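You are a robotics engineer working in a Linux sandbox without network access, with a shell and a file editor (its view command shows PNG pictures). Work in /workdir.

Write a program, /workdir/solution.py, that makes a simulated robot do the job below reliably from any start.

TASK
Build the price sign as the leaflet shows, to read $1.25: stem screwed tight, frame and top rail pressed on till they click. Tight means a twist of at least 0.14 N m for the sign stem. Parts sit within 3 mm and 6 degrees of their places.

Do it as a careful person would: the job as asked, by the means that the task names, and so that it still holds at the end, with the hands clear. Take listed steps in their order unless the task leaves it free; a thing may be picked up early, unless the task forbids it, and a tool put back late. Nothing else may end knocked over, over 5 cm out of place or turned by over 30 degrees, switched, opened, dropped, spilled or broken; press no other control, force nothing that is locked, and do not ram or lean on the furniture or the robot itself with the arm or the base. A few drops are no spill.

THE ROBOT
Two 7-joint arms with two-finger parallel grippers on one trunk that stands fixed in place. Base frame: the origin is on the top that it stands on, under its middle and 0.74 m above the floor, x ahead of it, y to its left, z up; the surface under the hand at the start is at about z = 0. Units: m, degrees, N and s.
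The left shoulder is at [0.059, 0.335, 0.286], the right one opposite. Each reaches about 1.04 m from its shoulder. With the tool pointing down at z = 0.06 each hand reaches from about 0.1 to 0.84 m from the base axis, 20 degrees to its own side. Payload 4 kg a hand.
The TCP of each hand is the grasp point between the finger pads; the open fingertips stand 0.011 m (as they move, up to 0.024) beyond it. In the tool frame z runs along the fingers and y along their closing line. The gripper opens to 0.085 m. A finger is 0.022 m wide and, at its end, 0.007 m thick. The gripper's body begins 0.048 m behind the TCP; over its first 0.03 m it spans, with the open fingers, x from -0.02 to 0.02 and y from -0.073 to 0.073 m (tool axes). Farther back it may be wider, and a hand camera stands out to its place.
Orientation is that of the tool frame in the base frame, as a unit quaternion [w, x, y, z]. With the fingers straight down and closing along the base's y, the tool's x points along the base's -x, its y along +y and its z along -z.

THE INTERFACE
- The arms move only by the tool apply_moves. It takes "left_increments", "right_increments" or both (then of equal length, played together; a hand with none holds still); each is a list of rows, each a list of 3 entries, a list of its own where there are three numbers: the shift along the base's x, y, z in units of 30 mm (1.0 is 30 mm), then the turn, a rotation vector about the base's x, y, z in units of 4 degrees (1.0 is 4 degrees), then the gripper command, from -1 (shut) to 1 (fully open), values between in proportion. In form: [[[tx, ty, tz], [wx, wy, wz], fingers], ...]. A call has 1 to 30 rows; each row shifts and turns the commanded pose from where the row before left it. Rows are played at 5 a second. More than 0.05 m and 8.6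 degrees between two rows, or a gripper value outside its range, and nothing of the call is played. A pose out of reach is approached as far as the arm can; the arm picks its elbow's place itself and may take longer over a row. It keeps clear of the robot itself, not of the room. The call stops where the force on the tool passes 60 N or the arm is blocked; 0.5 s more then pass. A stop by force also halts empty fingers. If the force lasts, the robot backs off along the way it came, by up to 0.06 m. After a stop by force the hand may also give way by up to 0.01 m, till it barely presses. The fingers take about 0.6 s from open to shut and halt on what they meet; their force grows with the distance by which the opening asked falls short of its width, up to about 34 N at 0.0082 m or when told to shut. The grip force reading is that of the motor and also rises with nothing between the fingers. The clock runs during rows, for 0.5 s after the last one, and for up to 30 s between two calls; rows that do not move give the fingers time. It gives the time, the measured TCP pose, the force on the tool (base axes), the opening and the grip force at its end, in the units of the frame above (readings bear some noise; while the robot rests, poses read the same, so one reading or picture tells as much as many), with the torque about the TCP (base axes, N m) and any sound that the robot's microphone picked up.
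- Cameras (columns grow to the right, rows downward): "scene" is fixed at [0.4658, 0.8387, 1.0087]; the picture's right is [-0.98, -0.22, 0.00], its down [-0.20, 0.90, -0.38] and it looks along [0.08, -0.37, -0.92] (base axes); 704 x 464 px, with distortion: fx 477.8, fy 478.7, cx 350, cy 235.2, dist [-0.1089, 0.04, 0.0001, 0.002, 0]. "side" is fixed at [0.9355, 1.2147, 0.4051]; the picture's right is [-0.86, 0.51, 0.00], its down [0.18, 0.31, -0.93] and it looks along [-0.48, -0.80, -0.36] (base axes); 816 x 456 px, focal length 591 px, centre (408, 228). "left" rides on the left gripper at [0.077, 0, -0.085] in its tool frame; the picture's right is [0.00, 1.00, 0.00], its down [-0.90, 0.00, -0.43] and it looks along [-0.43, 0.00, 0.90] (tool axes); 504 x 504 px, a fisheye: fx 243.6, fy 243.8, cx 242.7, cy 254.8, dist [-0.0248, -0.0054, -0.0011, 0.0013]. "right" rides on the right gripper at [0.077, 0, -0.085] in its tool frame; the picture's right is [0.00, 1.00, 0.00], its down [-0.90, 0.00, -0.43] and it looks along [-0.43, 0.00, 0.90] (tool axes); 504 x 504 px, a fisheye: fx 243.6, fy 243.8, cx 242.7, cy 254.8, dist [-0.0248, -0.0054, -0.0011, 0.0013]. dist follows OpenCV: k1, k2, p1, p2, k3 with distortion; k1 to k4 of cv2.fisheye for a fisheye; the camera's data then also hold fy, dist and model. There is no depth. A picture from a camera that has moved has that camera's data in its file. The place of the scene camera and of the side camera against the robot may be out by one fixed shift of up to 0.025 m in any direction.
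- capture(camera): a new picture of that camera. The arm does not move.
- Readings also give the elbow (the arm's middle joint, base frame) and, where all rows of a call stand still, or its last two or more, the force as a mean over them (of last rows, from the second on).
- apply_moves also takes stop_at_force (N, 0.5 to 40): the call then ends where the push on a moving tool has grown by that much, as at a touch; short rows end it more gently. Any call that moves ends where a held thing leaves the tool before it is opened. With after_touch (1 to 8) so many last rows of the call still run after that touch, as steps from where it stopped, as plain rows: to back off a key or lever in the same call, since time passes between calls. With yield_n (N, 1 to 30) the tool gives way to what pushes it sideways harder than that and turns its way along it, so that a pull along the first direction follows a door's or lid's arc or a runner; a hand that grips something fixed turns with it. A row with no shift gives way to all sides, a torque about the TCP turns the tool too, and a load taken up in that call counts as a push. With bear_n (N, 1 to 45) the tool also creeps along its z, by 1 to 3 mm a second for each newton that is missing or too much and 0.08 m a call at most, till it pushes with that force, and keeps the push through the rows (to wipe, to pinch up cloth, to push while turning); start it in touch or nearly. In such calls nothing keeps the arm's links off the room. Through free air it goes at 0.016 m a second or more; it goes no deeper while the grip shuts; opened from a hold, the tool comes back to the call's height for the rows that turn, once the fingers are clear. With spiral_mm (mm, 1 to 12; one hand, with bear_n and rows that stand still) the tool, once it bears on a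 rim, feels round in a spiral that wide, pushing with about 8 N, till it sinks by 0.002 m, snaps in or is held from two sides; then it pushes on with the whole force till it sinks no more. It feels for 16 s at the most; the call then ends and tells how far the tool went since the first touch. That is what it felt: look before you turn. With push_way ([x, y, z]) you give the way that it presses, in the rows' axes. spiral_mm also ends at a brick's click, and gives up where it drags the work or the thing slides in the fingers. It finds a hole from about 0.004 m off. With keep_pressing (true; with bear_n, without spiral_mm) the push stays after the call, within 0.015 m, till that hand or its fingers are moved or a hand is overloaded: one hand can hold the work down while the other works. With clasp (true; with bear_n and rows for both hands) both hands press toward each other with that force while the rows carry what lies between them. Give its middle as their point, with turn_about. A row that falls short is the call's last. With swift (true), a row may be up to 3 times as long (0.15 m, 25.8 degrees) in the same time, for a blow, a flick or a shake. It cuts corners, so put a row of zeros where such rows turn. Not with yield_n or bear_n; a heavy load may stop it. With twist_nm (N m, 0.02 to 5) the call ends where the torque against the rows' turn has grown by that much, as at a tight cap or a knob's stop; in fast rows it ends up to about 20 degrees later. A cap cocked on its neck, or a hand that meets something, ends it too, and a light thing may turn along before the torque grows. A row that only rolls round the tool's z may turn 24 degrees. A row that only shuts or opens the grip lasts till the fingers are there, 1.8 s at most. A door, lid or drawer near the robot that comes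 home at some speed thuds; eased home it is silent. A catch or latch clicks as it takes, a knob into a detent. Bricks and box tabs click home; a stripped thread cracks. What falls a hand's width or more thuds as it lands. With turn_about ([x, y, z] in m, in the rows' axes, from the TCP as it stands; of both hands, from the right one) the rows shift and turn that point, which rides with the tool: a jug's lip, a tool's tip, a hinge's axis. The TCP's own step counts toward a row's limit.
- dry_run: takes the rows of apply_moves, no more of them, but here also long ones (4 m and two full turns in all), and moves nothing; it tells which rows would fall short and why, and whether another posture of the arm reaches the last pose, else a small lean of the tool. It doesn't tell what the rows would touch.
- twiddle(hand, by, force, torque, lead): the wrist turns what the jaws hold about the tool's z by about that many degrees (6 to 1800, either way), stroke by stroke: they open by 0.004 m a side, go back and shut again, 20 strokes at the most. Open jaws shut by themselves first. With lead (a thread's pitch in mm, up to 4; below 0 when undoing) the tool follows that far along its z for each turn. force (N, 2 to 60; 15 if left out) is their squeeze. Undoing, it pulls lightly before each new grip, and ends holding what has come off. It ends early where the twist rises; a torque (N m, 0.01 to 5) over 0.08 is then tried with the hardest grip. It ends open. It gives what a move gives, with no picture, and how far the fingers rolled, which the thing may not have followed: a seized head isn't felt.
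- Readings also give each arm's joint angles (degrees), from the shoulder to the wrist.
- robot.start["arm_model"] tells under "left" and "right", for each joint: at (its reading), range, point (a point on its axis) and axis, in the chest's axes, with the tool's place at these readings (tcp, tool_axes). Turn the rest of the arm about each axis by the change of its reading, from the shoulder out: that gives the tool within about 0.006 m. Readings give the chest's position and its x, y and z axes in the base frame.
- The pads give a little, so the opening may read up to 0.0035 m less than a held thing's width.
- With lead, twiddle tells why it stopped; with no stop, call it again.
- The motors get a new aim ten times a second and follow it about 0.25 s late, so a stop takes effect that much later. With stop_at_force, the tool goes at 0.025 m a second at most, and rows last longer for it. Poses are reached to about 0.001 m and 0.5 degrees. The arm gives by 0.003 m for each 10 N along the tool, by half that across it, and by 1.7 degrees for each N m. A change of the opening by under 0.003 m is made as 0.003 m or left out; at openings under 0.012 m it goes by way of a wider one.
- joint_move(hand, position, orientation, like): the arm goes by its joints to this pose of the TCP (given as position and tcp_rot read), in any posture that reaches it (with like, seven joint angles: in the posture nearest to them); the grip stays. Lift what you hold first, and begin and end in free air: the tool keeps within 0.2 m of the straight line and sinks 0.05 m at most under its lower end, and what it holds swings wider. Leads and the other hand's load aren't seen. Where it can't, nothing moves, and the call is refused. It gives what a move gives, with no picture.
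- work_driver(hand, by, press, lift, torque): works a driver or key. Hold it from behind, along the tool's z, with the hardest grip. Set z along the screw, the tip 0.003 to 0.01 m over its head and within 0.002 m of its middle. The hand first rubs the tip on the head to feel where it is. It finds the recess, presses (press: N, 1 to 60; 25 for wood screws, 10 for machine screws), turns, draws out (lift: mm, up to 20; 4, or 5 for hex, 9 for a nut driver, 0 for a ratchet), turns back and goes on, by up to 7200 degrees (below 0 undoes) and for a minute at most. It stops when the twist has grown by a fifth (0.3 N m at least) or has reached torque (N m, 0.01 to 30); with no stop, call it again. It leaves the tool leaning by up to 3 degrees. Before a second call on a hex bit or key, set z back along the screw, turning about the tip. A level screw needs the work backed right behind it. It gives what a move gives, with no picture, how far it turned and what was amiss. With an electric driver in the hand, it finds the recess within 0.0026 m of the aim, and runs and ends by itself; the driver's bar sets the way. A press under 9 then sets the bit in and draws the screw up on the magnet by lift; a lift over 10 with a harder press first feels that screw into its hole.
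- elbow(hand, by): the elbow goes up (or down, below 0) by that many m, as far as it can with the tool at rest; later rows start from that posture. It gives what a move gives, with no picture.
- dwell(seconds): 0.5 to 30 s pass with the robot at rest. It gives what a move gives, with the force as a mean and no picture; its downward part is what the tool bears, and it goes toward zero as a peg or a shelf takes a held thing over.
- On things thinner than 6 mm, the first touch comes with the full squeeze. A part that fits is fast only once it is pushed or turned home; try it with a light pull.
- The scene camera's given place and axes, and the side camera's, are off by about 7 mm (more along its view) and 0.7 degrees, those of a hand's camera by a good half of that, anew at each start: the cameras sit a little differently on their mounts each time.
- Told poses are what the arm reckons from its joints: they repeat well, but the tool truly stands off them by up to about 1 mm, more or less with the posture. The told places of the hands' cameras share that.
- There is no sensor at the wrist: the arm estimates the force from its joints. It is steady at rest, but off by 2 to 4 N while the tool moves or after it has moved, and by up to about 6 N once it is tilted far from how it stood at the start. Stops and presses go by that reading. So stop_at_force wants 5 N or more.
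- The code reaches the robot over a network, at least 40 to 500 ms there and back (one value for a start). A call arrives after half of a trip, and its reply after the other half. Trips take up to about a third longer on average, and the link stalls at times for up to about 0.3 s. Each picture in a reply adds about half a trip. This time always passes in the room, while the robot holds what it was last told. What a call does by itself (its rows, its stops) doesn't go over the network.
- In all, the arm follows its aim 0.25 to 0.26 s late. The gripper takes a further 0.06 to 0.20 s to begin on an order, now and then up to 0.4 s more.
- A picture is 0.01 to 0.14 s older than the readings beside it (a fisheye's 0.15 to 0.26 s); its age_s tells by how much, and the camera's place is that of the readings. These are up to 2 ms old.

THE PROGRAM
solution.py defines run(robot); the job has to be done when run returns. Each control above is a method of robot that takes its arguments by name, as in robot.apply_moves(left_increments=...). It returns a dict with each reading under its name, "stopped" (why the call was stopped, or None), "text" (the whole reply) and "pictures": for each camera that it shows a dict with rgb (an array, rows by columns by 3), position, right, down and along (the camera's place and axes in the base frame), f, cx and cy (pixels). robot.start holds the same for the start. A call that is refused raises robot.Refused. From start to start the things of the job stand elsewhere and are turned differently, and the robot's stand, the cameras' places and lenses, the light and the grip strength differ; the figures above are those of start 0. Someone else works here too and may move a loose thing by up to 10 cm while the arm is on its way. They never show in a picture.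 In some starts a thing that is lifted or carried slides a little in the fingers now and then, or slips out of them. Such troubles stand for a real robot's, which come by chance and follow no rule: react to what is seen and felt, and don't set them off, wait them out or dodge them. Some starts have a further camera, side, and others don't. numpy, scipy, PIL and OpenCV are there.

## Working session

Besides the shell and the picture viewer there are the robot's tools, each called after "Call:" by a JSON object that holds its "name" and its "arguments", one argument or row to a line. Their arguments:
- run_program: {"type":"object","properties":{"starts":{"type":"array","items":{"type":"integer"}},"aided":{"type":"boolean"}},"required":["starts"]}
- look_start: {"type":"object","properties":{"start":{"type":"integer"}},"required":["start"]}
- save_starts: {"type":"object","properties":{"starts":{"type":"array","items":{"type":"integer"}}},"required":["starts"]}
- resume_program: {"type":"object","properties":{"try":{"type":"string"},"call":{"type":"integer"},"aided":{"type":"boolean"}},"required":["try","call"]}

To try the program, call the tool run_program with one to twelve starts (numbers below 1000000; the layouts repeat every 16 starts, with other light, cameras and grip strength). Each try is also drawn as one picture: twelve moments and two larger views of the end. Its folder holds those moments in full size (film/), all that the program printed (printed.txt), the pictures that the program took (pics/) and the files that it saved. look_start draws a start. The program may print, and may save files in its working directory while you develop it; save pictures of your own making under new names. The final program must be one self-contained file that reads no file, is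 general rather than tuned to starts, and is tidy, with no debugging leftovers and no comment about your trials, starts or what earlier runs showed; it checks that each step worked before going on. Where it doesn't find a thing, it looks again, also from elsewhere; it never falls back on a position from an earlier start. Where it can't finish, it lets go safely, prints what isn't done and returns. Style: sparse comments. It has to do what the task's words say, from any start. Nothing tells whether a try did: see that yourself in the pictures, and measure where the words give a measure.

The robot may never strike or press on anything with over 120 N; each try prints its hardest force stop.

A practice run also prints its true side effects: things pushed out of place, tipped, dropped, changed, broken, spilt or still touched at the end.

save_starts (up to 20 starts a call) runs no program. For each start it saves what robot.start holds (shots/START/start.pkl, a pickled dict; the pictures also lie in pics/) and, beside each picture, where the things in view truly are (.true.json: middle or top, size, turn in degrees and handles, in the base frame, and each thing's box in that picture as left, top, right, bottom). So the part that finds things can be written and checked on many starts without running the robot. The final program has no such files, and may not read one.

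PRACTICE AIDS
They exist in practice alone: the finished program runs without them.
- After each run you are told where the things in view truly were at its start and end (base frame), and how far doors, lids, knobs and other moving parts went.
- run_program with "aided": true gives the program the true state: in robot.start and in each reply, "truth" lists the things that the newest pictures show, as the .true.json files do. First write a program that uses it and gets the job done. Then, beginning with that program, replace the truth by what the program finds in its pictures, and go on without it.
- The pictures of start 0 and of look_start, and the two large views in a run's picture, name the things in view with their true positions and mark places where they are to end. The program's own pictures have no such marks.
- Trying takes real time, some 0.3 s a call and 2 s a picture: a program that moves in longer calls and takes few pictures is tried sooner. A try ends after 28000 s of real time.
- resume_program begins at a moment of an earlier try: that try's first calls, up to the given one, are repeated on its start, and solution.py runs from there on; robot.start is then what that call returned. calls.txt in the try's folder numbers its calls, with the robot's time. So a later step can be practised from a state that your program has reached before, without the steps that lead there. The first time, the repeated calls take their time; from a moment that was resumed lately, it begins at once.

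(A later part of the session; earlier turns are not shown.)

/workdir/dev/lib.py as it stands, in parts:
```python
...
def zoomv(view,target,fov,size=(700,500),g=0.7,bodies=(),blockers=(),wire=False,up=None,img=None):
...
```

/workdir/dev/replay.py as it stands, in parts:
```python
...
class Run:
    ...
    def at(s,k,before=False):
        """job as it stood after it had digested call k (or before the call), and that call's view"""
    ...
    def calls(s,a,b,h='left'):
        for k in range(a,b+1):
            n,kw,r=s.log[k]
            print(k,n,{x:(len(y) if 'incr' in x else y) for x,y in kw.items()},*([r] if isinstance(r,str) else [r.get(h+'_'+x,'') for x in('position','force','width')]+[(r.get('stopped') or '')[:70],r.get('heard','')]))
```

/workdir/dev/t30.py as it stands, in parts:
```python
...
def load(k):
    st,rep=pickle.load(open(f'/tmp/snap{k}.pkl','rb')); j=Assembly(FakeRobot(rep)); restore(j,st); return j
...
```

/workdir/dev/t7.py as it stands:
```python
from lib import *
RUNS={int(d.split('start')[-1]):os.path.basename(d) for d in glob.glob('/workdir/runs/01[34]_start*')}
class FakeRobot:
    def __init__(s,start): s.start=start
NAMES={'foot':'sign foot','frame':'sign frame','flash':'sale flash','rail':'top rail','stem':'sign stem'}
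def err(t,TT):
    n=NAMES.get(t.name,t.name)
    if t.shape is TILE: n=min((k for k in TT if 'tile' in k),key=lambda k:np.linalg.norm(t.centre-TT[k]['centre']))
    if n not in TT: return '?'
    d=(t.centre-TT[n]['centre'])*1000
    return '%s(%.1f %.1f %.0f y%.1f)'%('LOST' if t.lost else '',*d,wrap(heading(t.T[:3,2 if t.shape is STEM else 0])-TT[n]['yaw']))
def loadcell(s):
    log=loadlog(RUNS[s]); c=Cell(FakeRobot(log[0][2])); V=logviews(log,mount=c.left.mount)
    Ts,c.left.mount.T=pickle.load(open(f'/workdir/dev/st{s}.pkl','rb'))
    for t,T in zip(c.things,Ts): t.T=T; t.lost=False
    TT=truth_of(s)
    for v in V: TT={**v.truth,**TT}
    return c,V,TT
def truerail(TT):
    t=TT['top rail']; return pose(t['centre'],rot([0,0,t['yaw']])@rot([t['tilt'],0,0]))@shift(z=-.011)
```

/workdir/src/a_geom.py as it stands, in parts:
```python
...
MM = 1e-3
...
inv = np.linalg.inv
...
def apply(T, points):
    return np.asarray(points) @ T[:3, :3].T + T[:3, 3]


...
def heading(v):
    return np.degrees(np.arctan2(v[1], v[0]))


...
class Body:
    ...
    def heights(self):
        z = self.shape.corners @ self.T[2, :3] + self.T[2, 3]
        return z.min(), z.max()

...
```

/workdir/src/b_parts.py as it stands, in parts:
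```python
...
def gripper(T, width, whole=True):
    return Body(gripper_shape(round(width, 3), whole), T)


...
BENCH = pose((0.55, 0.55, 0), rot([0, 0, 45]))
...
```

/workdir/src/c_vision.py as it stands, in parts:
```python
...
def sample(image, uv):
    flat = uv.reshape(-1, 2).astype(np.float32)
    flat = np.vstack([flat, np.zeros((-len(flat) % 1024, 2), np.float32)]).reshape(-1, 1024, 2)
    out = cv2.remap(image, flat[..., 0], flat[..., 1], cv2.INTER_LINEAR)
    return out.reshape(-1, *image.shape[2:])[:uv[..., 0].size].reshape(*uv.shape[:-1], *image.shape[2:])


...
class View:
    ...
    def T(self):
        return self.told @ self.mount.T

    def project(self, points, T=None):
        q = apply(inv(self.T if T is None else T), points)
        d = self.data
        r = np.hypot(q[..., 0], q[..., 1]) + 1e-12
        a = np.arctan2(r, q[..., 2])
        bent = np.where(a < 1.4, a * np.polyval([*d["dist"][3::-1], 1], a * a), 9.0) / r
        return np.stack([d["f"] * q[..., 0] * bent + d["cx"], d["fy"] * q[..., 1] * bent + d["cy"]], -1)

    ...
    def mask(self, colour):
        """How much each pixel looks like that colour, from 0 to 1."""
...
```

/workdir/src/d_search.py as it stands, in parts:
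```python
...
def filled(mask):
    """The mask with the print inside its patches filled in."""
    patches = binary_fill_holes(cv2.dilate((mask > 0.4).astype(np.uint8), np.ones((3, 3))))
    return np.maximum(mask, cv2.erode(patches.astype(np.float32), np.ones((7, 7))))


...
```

```bash
cd /workdir/dev; cat > t44.py <<'E'
from replay import *
rows=[]
for run,ks in (('027_start314',(649,657)),('027_start315',(472,483)),('027_start311',(535,543))):
    R=Run(run); K=[k for k in range(ks[0],ks[1]+1) if R.log[k][0]=='capture'][-5:]; a=[];b=[]
    for k in K:
        j,v=R.at(k); c=next(np.array(t['centre']) for kk in range(ks[0],ks[1]+40) for t in R.log[kk][2].get('truth',[]) if t['name']=='sale flash' and R.log[kk][0]=='capture')
        m=(c+R.at(ks[1])[0].flash.centre)/2
        a.append(zoomv(v,m,55,(360,270),g=1)); b.append(zoomv(v,m,55,(360,270),g=1,img=np.dstack([filled(v.mask('orange'))*255]*3)))
    print(run,K,c,R.at(ks[1])[0].flash.centre)
    rows+=[np.hstack(a),np.hstack(b)]
cv2.imwrite('/tmp/a.png',np.vstack(rows))
E
OMP_NUM_THREADS=1 python t44.py; grep -v "candidate" ../runs/027_start315/notes.txt | head -30 | cut -c1-120; grep "candidate leaflet" ../runs/027_start315/notes.txt | head -20; grep -h "located leaflet" ../runs/02[1-7]*/notes.txt | awk '{print $4}' | sort -n | tr '\n' ' '
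```

```text
027_start314 [649, 651, 653, 655, 657] [0.74 0.68 0.04] [0.54 0.6  0.15]
027_start315 [472, 474, 476, 478, 483] [0.61 0.43 0.23] [0.66 0.49 0.14]
027_start311 [535, 537, 539, 541, 543] [0.54 0.61 0.01] [0.54 0.61 0.  ]
#15 located leaflet: 0.45
#15 located foot: 1.70 ERR 0.3 0.6 -0.0 y-36.7
#15 located fitting block: 1.52
#15 located numeral block: 1.31 ERR 0.1 1.9 -0.5 y-0.5
#15 located rail: 1.35 ERR 0.7 -1.2 0.0 y-0.5
#15 located stem: 1.22 ERR 2.3 2.3 0.0 y4.0
#17 follow numeral block: 0.98 -0.36 1.15 0.00 0.00 0.00 -0.04 ERR 0.7 0.2 -0.5 y-0.3
#17 read tile: 1. 0.90 0.43 0.40
#17 read tile: 2 0.93 0.57 0.57
#17 read tile: 7 0.87 0.61 0.61
#17 read tile: $ 0.93 0.15 0.00
#17 read tile: 5 0.93 0.74 0.45
#17 read tile: 9 0.92 0.68 0.58
#19 attitude stem: 0.54 0.83 0.17 0.18 ERR -4.5 -4.9 24.0 y-85.9
#19 located stem: 1.07 ERR 1.0 -0.3 0.0 y-0.3
#19 follow stem: 0.88 -0.00 0.00 -0.00 0.00 0.00 0.00 ERR 1.0 -0.3 0.0 y-0.3
#22 follow stem: 0.79 1.22 0.00 -0.85 0.00 -0.25 -0.00 ERR 0.2 0.8 0.0 y-0.1
#25 grip stem: 24.00 -0.94 0.05 0.17 0.10 -0.09 -0.20
#25 lift stem: -38.64 66.92 40.71 ERR 0.2 0.8 0.0 y-0.1
#34 follow foot: 0.96 1.27 -0.39 0.00 0.00 0.00 0.53 ERR 0.4 -0.4 -0.0 y-36.2
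#34 hold stem: 0.75 -1.19 0.01 -0.14 -0.27 -0.07 0.30 | 0.38 0.55 0.98 | 0.99 -0.11 -0.22 0.01 0.26 0.23
#34 hold stem: 0.72 -1.05 0.01 -0.51 -0.28 0.90 0.32 | 0.42 0.63 1.11 | 0.96 -0.12 -0.30 0.01 0.26 0.23
#34 held stem:  ERR -0.1 0.2 -0.8 y57.6
#38 follow foot: 0.84 -0.52 0.20 0.00 0.00 0.00 -0.05 ERR -0.1 -0.0 -0.0 y-36.3
#38 hold stem: 0.73 -0.58 0.13 -0.46 -0.14 -0.25 0.16 | 0.37 0.60 1.06 | 0.88 0.05 0.42 0.02 0.24 0.18
#38 hold stem: 0.66 -0.45 0.09 -0.75 -0.12 0.45 0.13 | 0.40 0.63 1.06 | 0.85 0.05 0.36 0.02 0.24 0.18
#38 held stem:  ERR -0.5 -1.2 -0.6 y64.9
#40 aim stem: -0.06 0.77 -0.68 0.11 0.23 0.11
#41 felt stem: -1.61 0.32 7.87 -0.08 -0.04 -0.16
#42 spiralled stem: 0.89 -0.21 -0.83 -0.07 -0.16 0.06
#15 candidate leaflet: False 0.34 0.08
#15 candidate leaflet: False 0.34 0.07
#15 candidate leaflet: False 0.32 0.07
#64 candidate leaflet: False 0.36 0.06
#64 candidate leaflet: False 0.35 0.51
#64 candidate leaflet: False 0.34 0.06
#483 candidate leaflet: False 0.33 0.07
#483 candidate leaflet: False 0.31 0.09
#483 candidate leaflet: False 0.31 0.08
#510 candidate leaflet: False 0.22 0.50
#510 candidate leaflet: False 0.21 0.06
#510 candidate leaflet: False 0.19 0.07
0.44 0.45 0.70 0.76 0.82 0.84 0.86 0.86 0.86 0.88 0.90 0.91 0.93 0.94 0.94 0.96 0.97 1.00 1.01 1.01 1.01 1.02 1.04 1.04 1.05 1.05 1.06 1.07 1.08 1.11 1.13 1.13 1.13 1.14 1.14 1.15 1.15 1.16 1.17 1.18 1.18 1.19 1.22 1.23 1.24 1.26 1.33 
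```

View /tmp/a.png

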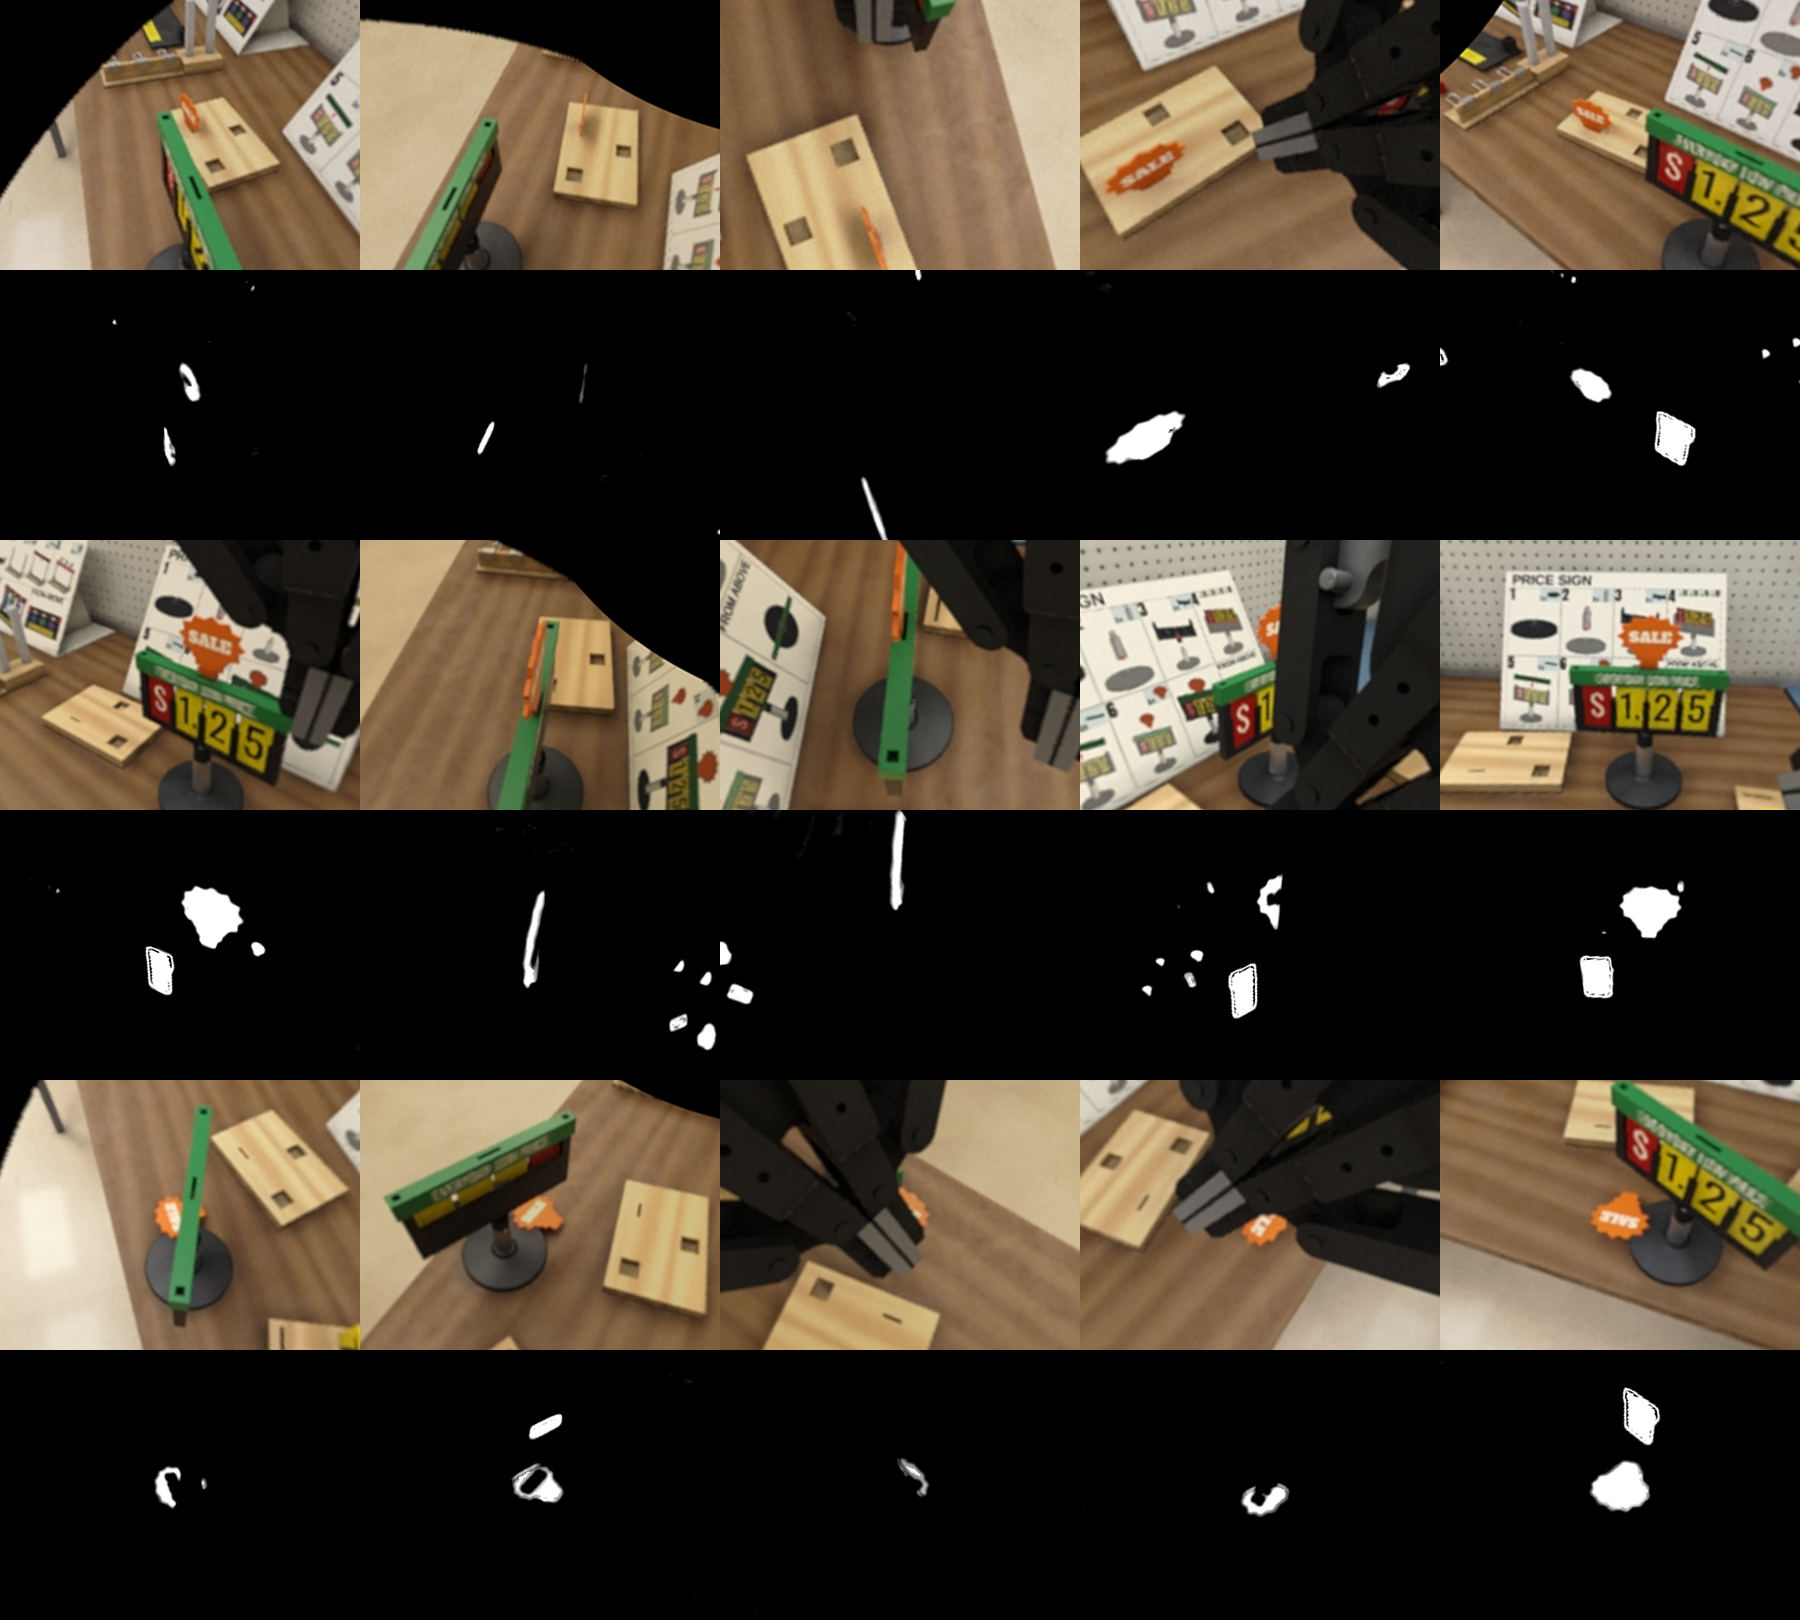

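```bash
cd /workdir/dev; cat > t45.py <<'E'
from replay import *
R=Run('027_start311'); R.calls(604,610); R.calls(684,689)
for k in (608,644,663,687,715):
    j,_=R.at(k,True); print(k,'tool z',j.left.T[:3,2],'y',j.left.T[:3,1],'in flash',(inv(j.flash.T)@j.left.T)[:3,3]*1000,(inv(j.flash.T)@j.left.T)[:3,2],'lowest',gripper(j.left.T,j.left.width).heights[0]*1000,'flash n',j.flash.T[:3,1],np.array(j.flash.heights)*1000)
for run,k in (('027_start314',657),('027_start315',483),('027_start315',472),('027_start311',543)):
    j,v=Run(run).at(k); t=next(t for t in j.tiles if t.label=='$'); P=apply(t.T,np.array([(x,-2,z) for x in (-13,-8,8,13) for z in (8,12,58,60)])*MM)
    r,g,b=sample(v.rgb,v.project(P)).T; print(run,np.median([r,g,b],1),'red',np.quantile((r-g)/(r+g+20),[.1,.5,.9]),'yellow',np.quantile((g-b)/(g+b+20),[.1,.5,.9]))
R=Run('027_start315'); K=[k for k in range(16) if R.log[k][0]=='capture']; j=R.at(64)[0]; print(j.leaflet.lost, apply(inv(BENCH),j.leaflet.T[:3,3]),heading(j.leaflet.T[:3,0]))
a=[];b=[]
for k in K:
    v=R.at(k)[1]; v.mount=j.left.mount
    a.append(zoomv(v,j.leaflet.centre,85,(380,300),g=1,bodies=[j.leaflet])); b.append(zoomv(v,j.leaflet.centre,85,(380,300),g=1,img=np.dstack([v.mask('white')*255]*3)))
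cv2.imwrite('/tmp/a.png',np.vstack([np.hstack(a),np.hstack(b)]))
E
OMP_NUM_THREADS=1 python t45.py; sed -n '/^#543 candidate/p;/^#551 candidate/p' ../runs/027_start311/notes.txt | awk '{printf "%s %s %s %s | ", $1,$4,$5,$6}'
```

```text
604 capture {'camera': 'left'}     
605 apply_moves {'left_increments': 2} [0.5968, 0.5702, 0.0865] [-0.7, 1.8, 1.0] 0.0358  
606 apply_moves {'left_increments': 15, 'stop_at_force': 10} [0.5692, 0.5853, 0.036] [1.9, -1.7, 0.8] 0.0358  
607 apply_moves {'left_increments': 1} [0.569, 0.5851, 0.0365] [-0.9, -0.8, -1.6] 0.0358  
608 apply_moves {'left_increments': 1} [0.5689, 0.5848, 0.0366] [-1.0, -1.0, -1.4] 0.0  
609 apply_moves {'left_increments': 1} [0.5689, 0.5846, 0.0365] [-1.9, -1.3, -1.3] 0.0358  
610 apply_moves {'left_increments': 7} [0.6025, 0.5664, 0.0955] [0.0, 1.5, -0.8] 0.0358  
684 capture {'camera': 'left'}     
685 apply_moves {'left_increments': 2} [0.6674, 0.703, 0.0768] [-2.8, -0.3, 0.1] 0.0845  
686 apply_moves {'left_increments': 15, 'stop_at_force': 10} [0.6676, 0.7035, 0.0146] [1.8, 0.6, 1.0] 0.0838  
687 apply_moves {'left_increments': 1} [0.6699, 0.7057, 0.0268] [-0.9, 0.7, 13.4] 0.0  
688 apply_moves {'left_increments': 1} [0.6702, 0.7055, 0.0261] [-0.8, -0.2, 0.4] 0.0838  
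689 apply_moves {'left_increments': 7} [0.6673, 0.7038, 0.0855] [0.7, 0.5, 0.5] 0.0838  
608 tool z [-0.48  0.26 -0.84] y [-0.71 -0.67  0.19] in flash [ -1.25 -26.76  -2.16] [0.   0.86 0.51] lowest 9.127794206683681 flash n [-0.15 -0.13 -0.98] [ 0.98 20.29]
644 tool z [-0.48  0.26 -0.84] y [-0.71 -0.68  0.2 ] in flash [  0.6  -25.76  -2.47] [-0.    0.86  0.51] lowest 7.70873086640124 flash n [-0.15 -0.13 -0.98] [ 0.83 20.59]
663 tool z [ 0.54 -0.67 -0.5 ] y [ 0.69  0.7  -0.2 ] in flash [ -0.24 -20.24  19.67] [-0.    0.5  -0.87] lowest -19.446374992755775 flash n [-0.15 -0.13 -0.98] [ 0.41 19.73]
687 tool z [ 0.01  0.01 -1.  ] y [ 0.98 -0.21  0.  ] in flash [  2.57 -25.3   35.62] [ 0.01  1.   -0.  ] lowest 2.4021422946342645 flash n [-0.  0. -1.] [-0.  3.]
715 tool z [ 0.25 -0.07 -0.97] y [-0.25 -0.97  0.  ] in flash [  0.62 -25.4    5.18] [-0.    0.97 -0.26] lowest 0.6736956050260521 flash n [-0.  0. -1.] [0. 3.]
027_start314 [127.38  24.45  16.28] red [0.5  0.59 0.67] yellow [0.1  0.14 0.16]
027_start315 [120.37  20.48  14.51] red [0.59 0.62 0.66] yellow [0.1  0.12 0.15]
027_start315 [108.85  19.27  10.66] red [0.54 0.61 0.63] yellow [0.12 0.16 0.23]
027_start311 [125.64  23.09  14.68] red [0.5  0.61 0.65] yellow [0.11 0.17 0.27]
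False [ 0.02 -0.24  0.  ] -134.43141878735713
#543 True 0.00 0.00 | #543 True 0.00 0.00 | #543 True -0.00 0.02 | #543 True 0.00 0.04 | #543 False 0.43 0.22 | #543 False 0.43 0.28 | #543 False 0.42 0.36 | #543 False 0.42 0.15 | #543 False 0.42 0.11 | #543 False 0.42 0.44 | #543 False 0.41 0.29 | #543 False 0.41 0.17 | #543 False 0.38 0.21 | #543 False 0.38 0.27 | #543 True 0.56 0.23 | #543 True 0.56 0.23 | #543 True 0.55 0.29 | #543 True 0.55 0.07 | #543 True 0.54 0.31 | #543 True 0.54 0.20 | #543 True 0.53 0.24 | #543 True 0.53 0.14 | #543 True 0.52 0.37 | #543 True 0.52 0.27 | #551 False 0.50 0.34 | #551 False 0.50 0.08 | #551 False 0.59 0.18 | #551 False 0.59 0.13 | #551 False 0.58 0.12 | #551 False 0.58 0.07 | #551 False 0.55 0.13 | #551 False 0.55 0.10 | #551 False 0.53 0.09 | #551 False 0.53 0.09 | #551 False 0.52 0.09 | #551 False 0.52 0.07 | #551 True 0.60 0.16 | #551 True 0.60 0.17 | #551 True 0.60 0.25 | #551 True 0.60 0.15 | #551 True 0.51 0.25 | #551 True 0.51 0.17 | #551 True 0.57 0.17 | #551 True 0.57 0.18 | #551 True 0.50 0.10 | #551 True 0.50 0.12 | 
```

View /tmp/a.png

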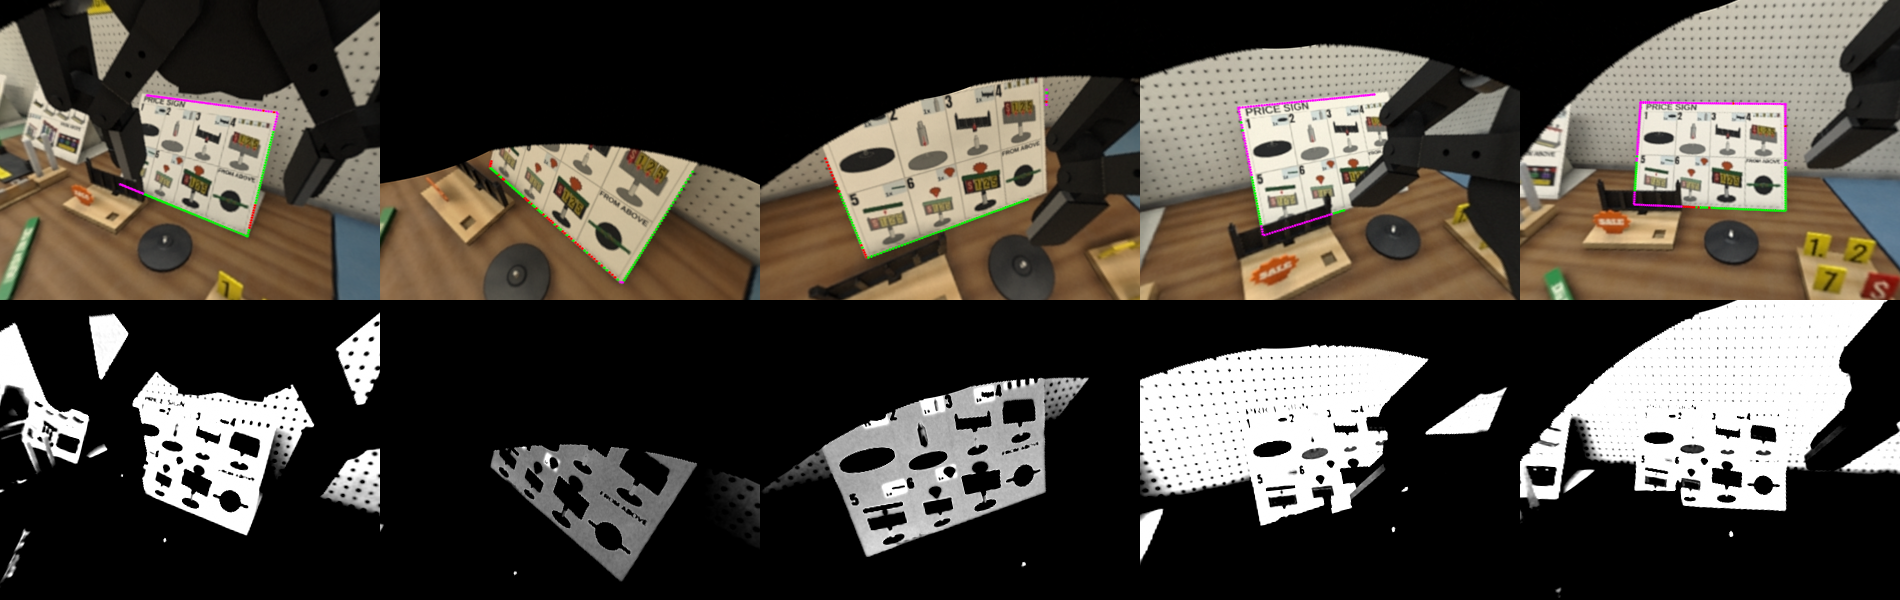

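```bash
cd /workdir; for r in runs/027*; do grep -v "candidate\|hold " $r/notes.txt | grep -B3 "TROUBLE.*\(missed\|in the way\|go in\|foot is not\|left the tool\)" | sed "s/^/${r: -3} /" | cut -c1-135; done | grep -v "^31[14] #[67]"; cd dev; cat > t46.py <<'E'
from replay import *
for run in ('027_start310','027_start312','027_start314','027_start315'):
    R=Run(run)
    for k,(n,kw,r) in enumerate(R.log):
        if isinstance(r,dict) and 'left the tool' in (r.get('stopped') or ''):
            print(run,k,[round(R.log[i][2]['left_width']*1000,1) for i in range(k-1,k+4)],[R.log[i][0][:5] for i in range(k-1,k+4)], R.at(k,True)[0].left.load and R.at(k,True)[0].left.load.name)
E
OMP_NUM_THREADS=1 python t46.py
```

```text
305 #284 read rail: rail 0.80 0.75 0.11 ERR 0.4 0.9 0.0 y-0.3
305 #287 follow rail: 1.00 -0.69 0.00 0.27 0.00 0.03 0.00 ERR -0.2 0.4 0.0 y-0.3
305 #290 grip rail: 0.00 -0.39 0.50 0.83 0.05 -0.22 -0.03
305 #292 TROUBLE foot: the fingers missed the rail ERR 0.8 0.3 0.0 y-30.7
306 #96 yaw frame: 0 0.72 0.61 0.68 0.42 0.48 0.60 ERR -213.7 -2.2 81.3 y39.0
306 #104 located frame: 1.18 ERR 0.9 -0.1 0.0 y0.1
306 #107 follow frame: 0.87 -0.40 0.69 -0.96 0.13 0.21 0.12 ERR 1.1 -1.2 0.3 y0.4
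306 #111 TROUBLE foot: something is in the way of the fingers at the frame ERR 1.3 -0.2 0.0 y22.3
309 #457 located flash: 1.34 ERR 0.6 0.7 1.3 y-0.4
309 #460 follow flash: 0.77 0.10 0.02 -0.08 -0.75 0.13 0.57 ERR 0.4 0.7 0.8 y-0.6
309 #463 grip flash: 0.00 1.62 -0.01 0.49 -0.01 -0.15 -0.04
309 #466 TROUBLE foot: the fingers missed the flash ERR 0.4 0.2 0.0 y47.6
310 #27 lift stem: 0.00 0.00 65.00 ERR 0.1 0.9 0.0 y-0.7
310 #29 DROP stem: 0.51 0.58 0.05 ERR 0.1 0.9 0.0 y-0.7
310 #29 TROUBLE foot: the stem slipped out of the fingers ERR -0.2 2.4 -0.0 y36.5
310 #30 TROUBLE foot: the left arm was stopped on its way (stopped in row 3 (left hand): the held thing left the tool; the commanded po
310 --
310 #320 read rail: rail 0.76 0.73 0.13 ERR 0.3 1.6 0.0 y-0.2
310 #323 follow rail: 1.00 -0.41 0.00 0.33 -0.00 0.01 0.00 ERR -0.2 1.5 0.0 y-0.2
310 #326 grip rail: 0.00 -0.42 0.19 1.43 -0.16 0.04 0.02
310 #328 TROUBLE foot: the fingers missed the rail ERR 0.5 0.6 0.0 y35.8
311 #54 held stem:  ERR -0.8 0.8 32.4 y30.2
311 #59 follow foot: 0.63 -0.20 -0.24 0.00 0.00 0.00 -0.27 ERR -1.1 0.9 0.0 y46.2
311 #59 held stem:  ERR -0.9 0.9 32.4 y7.9
311 --
311 #214 UNWIND right foot: 55.90 10.30 6.80 96.30 -1.30 73.60 -48.90 ERR 1.0 -0.7 0.0 y47.1
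311 #218 follow foot: 0.30 -1.76 0.28 0.00 0.00 0.00 5.14 ERR -0.4 0.4 0.0 y52.3
311 #218 located foot: 0.38 ERR 1.0 -0.7 -0.0 y47.1
311 #218 TROUBLE foot: the foot is not where it was seen ERR 1.0 -0.7 -0.0 y47.1
311 --
311 --
311 --
312 #164 lift tile 1.: 0.00 0.00 65.00 ERR 0.3 -0.5 -0.0 y0.4
312 #166 DROP tile 1.: 0.46 0.36 0.09 ERR 0.3 -0.5 -0.0 y0.4
312 #166 TROUBLE foot: the tile 1. slipped out of the fingers ERR 1.2 -0.7 0.0 y-38.2
312 #167 TROUBLE foot: the left arm was stopped on its way (stopped in row 3 (left hand): the held thing left the tool; the commanded p
314 #467 grip tile 5: 4.00 0.18 -0.08 0.89 -0.05 -0.07 -0.09
314 #467 lift tile 5: 0.00 0.00 65.00 ERR 0.0 -0.6 -0.0 y-0.4
314 #468 TROUBLE foot: the tile 5 slipped out of the fingers ERR 0.5 -1.0 -0.0 y34.1
314 #469 TROUBLE foot: the left arm was stopped on its way (stopped in row 1 (left hand): the held thing left the tool; the commanded p
314 --
314 --
315 #201 grip tile 1.: 4.10 -0.86 -0.43 -0.36 -0.23 -0.15 0.03
315 #201 lift tile 1.: 0.00 0.00 65.00 ERR -0.3 -0.2 0.4 y-0.4
315 #202 TROUBLE foot: the tile 1. slipped out of the fingers ERR -0.1 0.5 -0.0 y-35.7
315 #203 TROUBLE foot: the left arm was stopped on its way (stopped in row 1 (left hand): the held thing left the tool; the commanded pTraceback (most recent call last):
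  File "/workdir/dev/t46.py", line 6, in <module>
    print(run,k,[round(R.log[i][2]['left_width']*1000,1) for i in range(k-1,k+4)],[R.log[i][0][:5] for i in range(k-1,k+4)], R.at(k,True)[0].left.load and R.at(k,True)[0].left.load.name)
                       ~~~~~~~~~~~^^^^^^^^^^^^^^
KeyError: 'left_width'
```

```bash
cd /workdir; ls; ls dev runs; wc -l src/*.py solution.py
```

```text
dev
pics
runs
shots
solution.py
src
start0
dev:
base.py
build.py
c0.pkl
c7.pkl
drop.py
drops.pkl
drops.py
e1.py
e2.py
e3.py
e4.py
e5.py
e6.py
e7.py
e8.py
ed.py
ends.py
ends_025.png
faces.pkl
fix1.py
fix2.py
fix3.py
fix4.py
fix5.py
fix6.py
fix7.py
fix8.py
l1.png
lib.py
m.png
m1.png
m108.png
m2.png
m3.png
mock.py
mont.py
mounts.pkl
rec.py
replay.py
solution_dev024.py
solution_final025.py
st0.pkl
st1.pkl
st10.pkl
st13.pkl
st2.pkl
st3.pkl
st4.pkl
st5.pkl
st7.pkl
st8.pkl
t1.py
t10.py
t11.py
t12.py
t13.py
t14.py
t15.py
t16.py
t17.py
t18.py
t19.py
t2.py
t20.py
t21.py
t22.py
t23.py
t24.py
t25.py
t26.py
t27.py
t28.py
t29.py
t3.py
t30.py
t31.py
t32.py
t33.py
t34.py
t35.py
t36.py
t37.py
t38.py
t39.py
t4.py
t40.py
t41.py
t42.py
t43.py
t44.py
t45.py
t46.py
t5.py
t6.py
t7.py
t8.py
t9.py
ta.py
view.py

runs:
002_start0
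003_start7
004_start7
005_start0
006_start0
007_start0
008_start0
009_start0
010_start0
011_start0
012_start0
013_start0
013_start1
014_start10
014_start13
014_start2
014_start3
014_start4
014_start5
014_start7
014_start8
015_start1
015_start8
016_start1
017_start1
018_start1
018_start15
018_start2
018_start3
018_start5
018_start8
019_start0
019_start1
019_start2
019_start5
020_start1
020_start2
020_start4
020_start6
020_start7
020_start9
021_start10
021_start11
021_start12
021_start13
021_start14
021_start19
021_start2
021_start24
021_start31
021_start38
023_start11
023_start16
023_start17
023_start20
023_start21
023_start22
023_start23
023_start25
023_start26
023_start27
023_start28
023_start29
024_start32
024_start33
024_start34
024_start35
024_start40
024_start42
024_start43
024_start46
024_start47
024_start54
025_start100
025_start101
025_start102
025_start103
025_start104
025_start105
025_start106
025_start107
025_start108
025_start109
026_start110
026_start111
026_start112
026_start113
026_start114
026_start115
026_start216
026_start217
026_start218
026_start219
026_start220
026_start221
027_start304
027_start305
027_start306
027_start307
027_start308
027_start309
027_start310
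027_start311
027_start312
027_start313
027_start314
027_start315
   206 src/a_geom.py
   210 src/b_parts.py
   234 src/c_vision.py
   155 src/d_search.py
   252 src/e_arm.py
   261 src/f_cell.py
   431 src/g_handling.py
   203 src/h_job.py
  1928 solution.py
  3880 total
```

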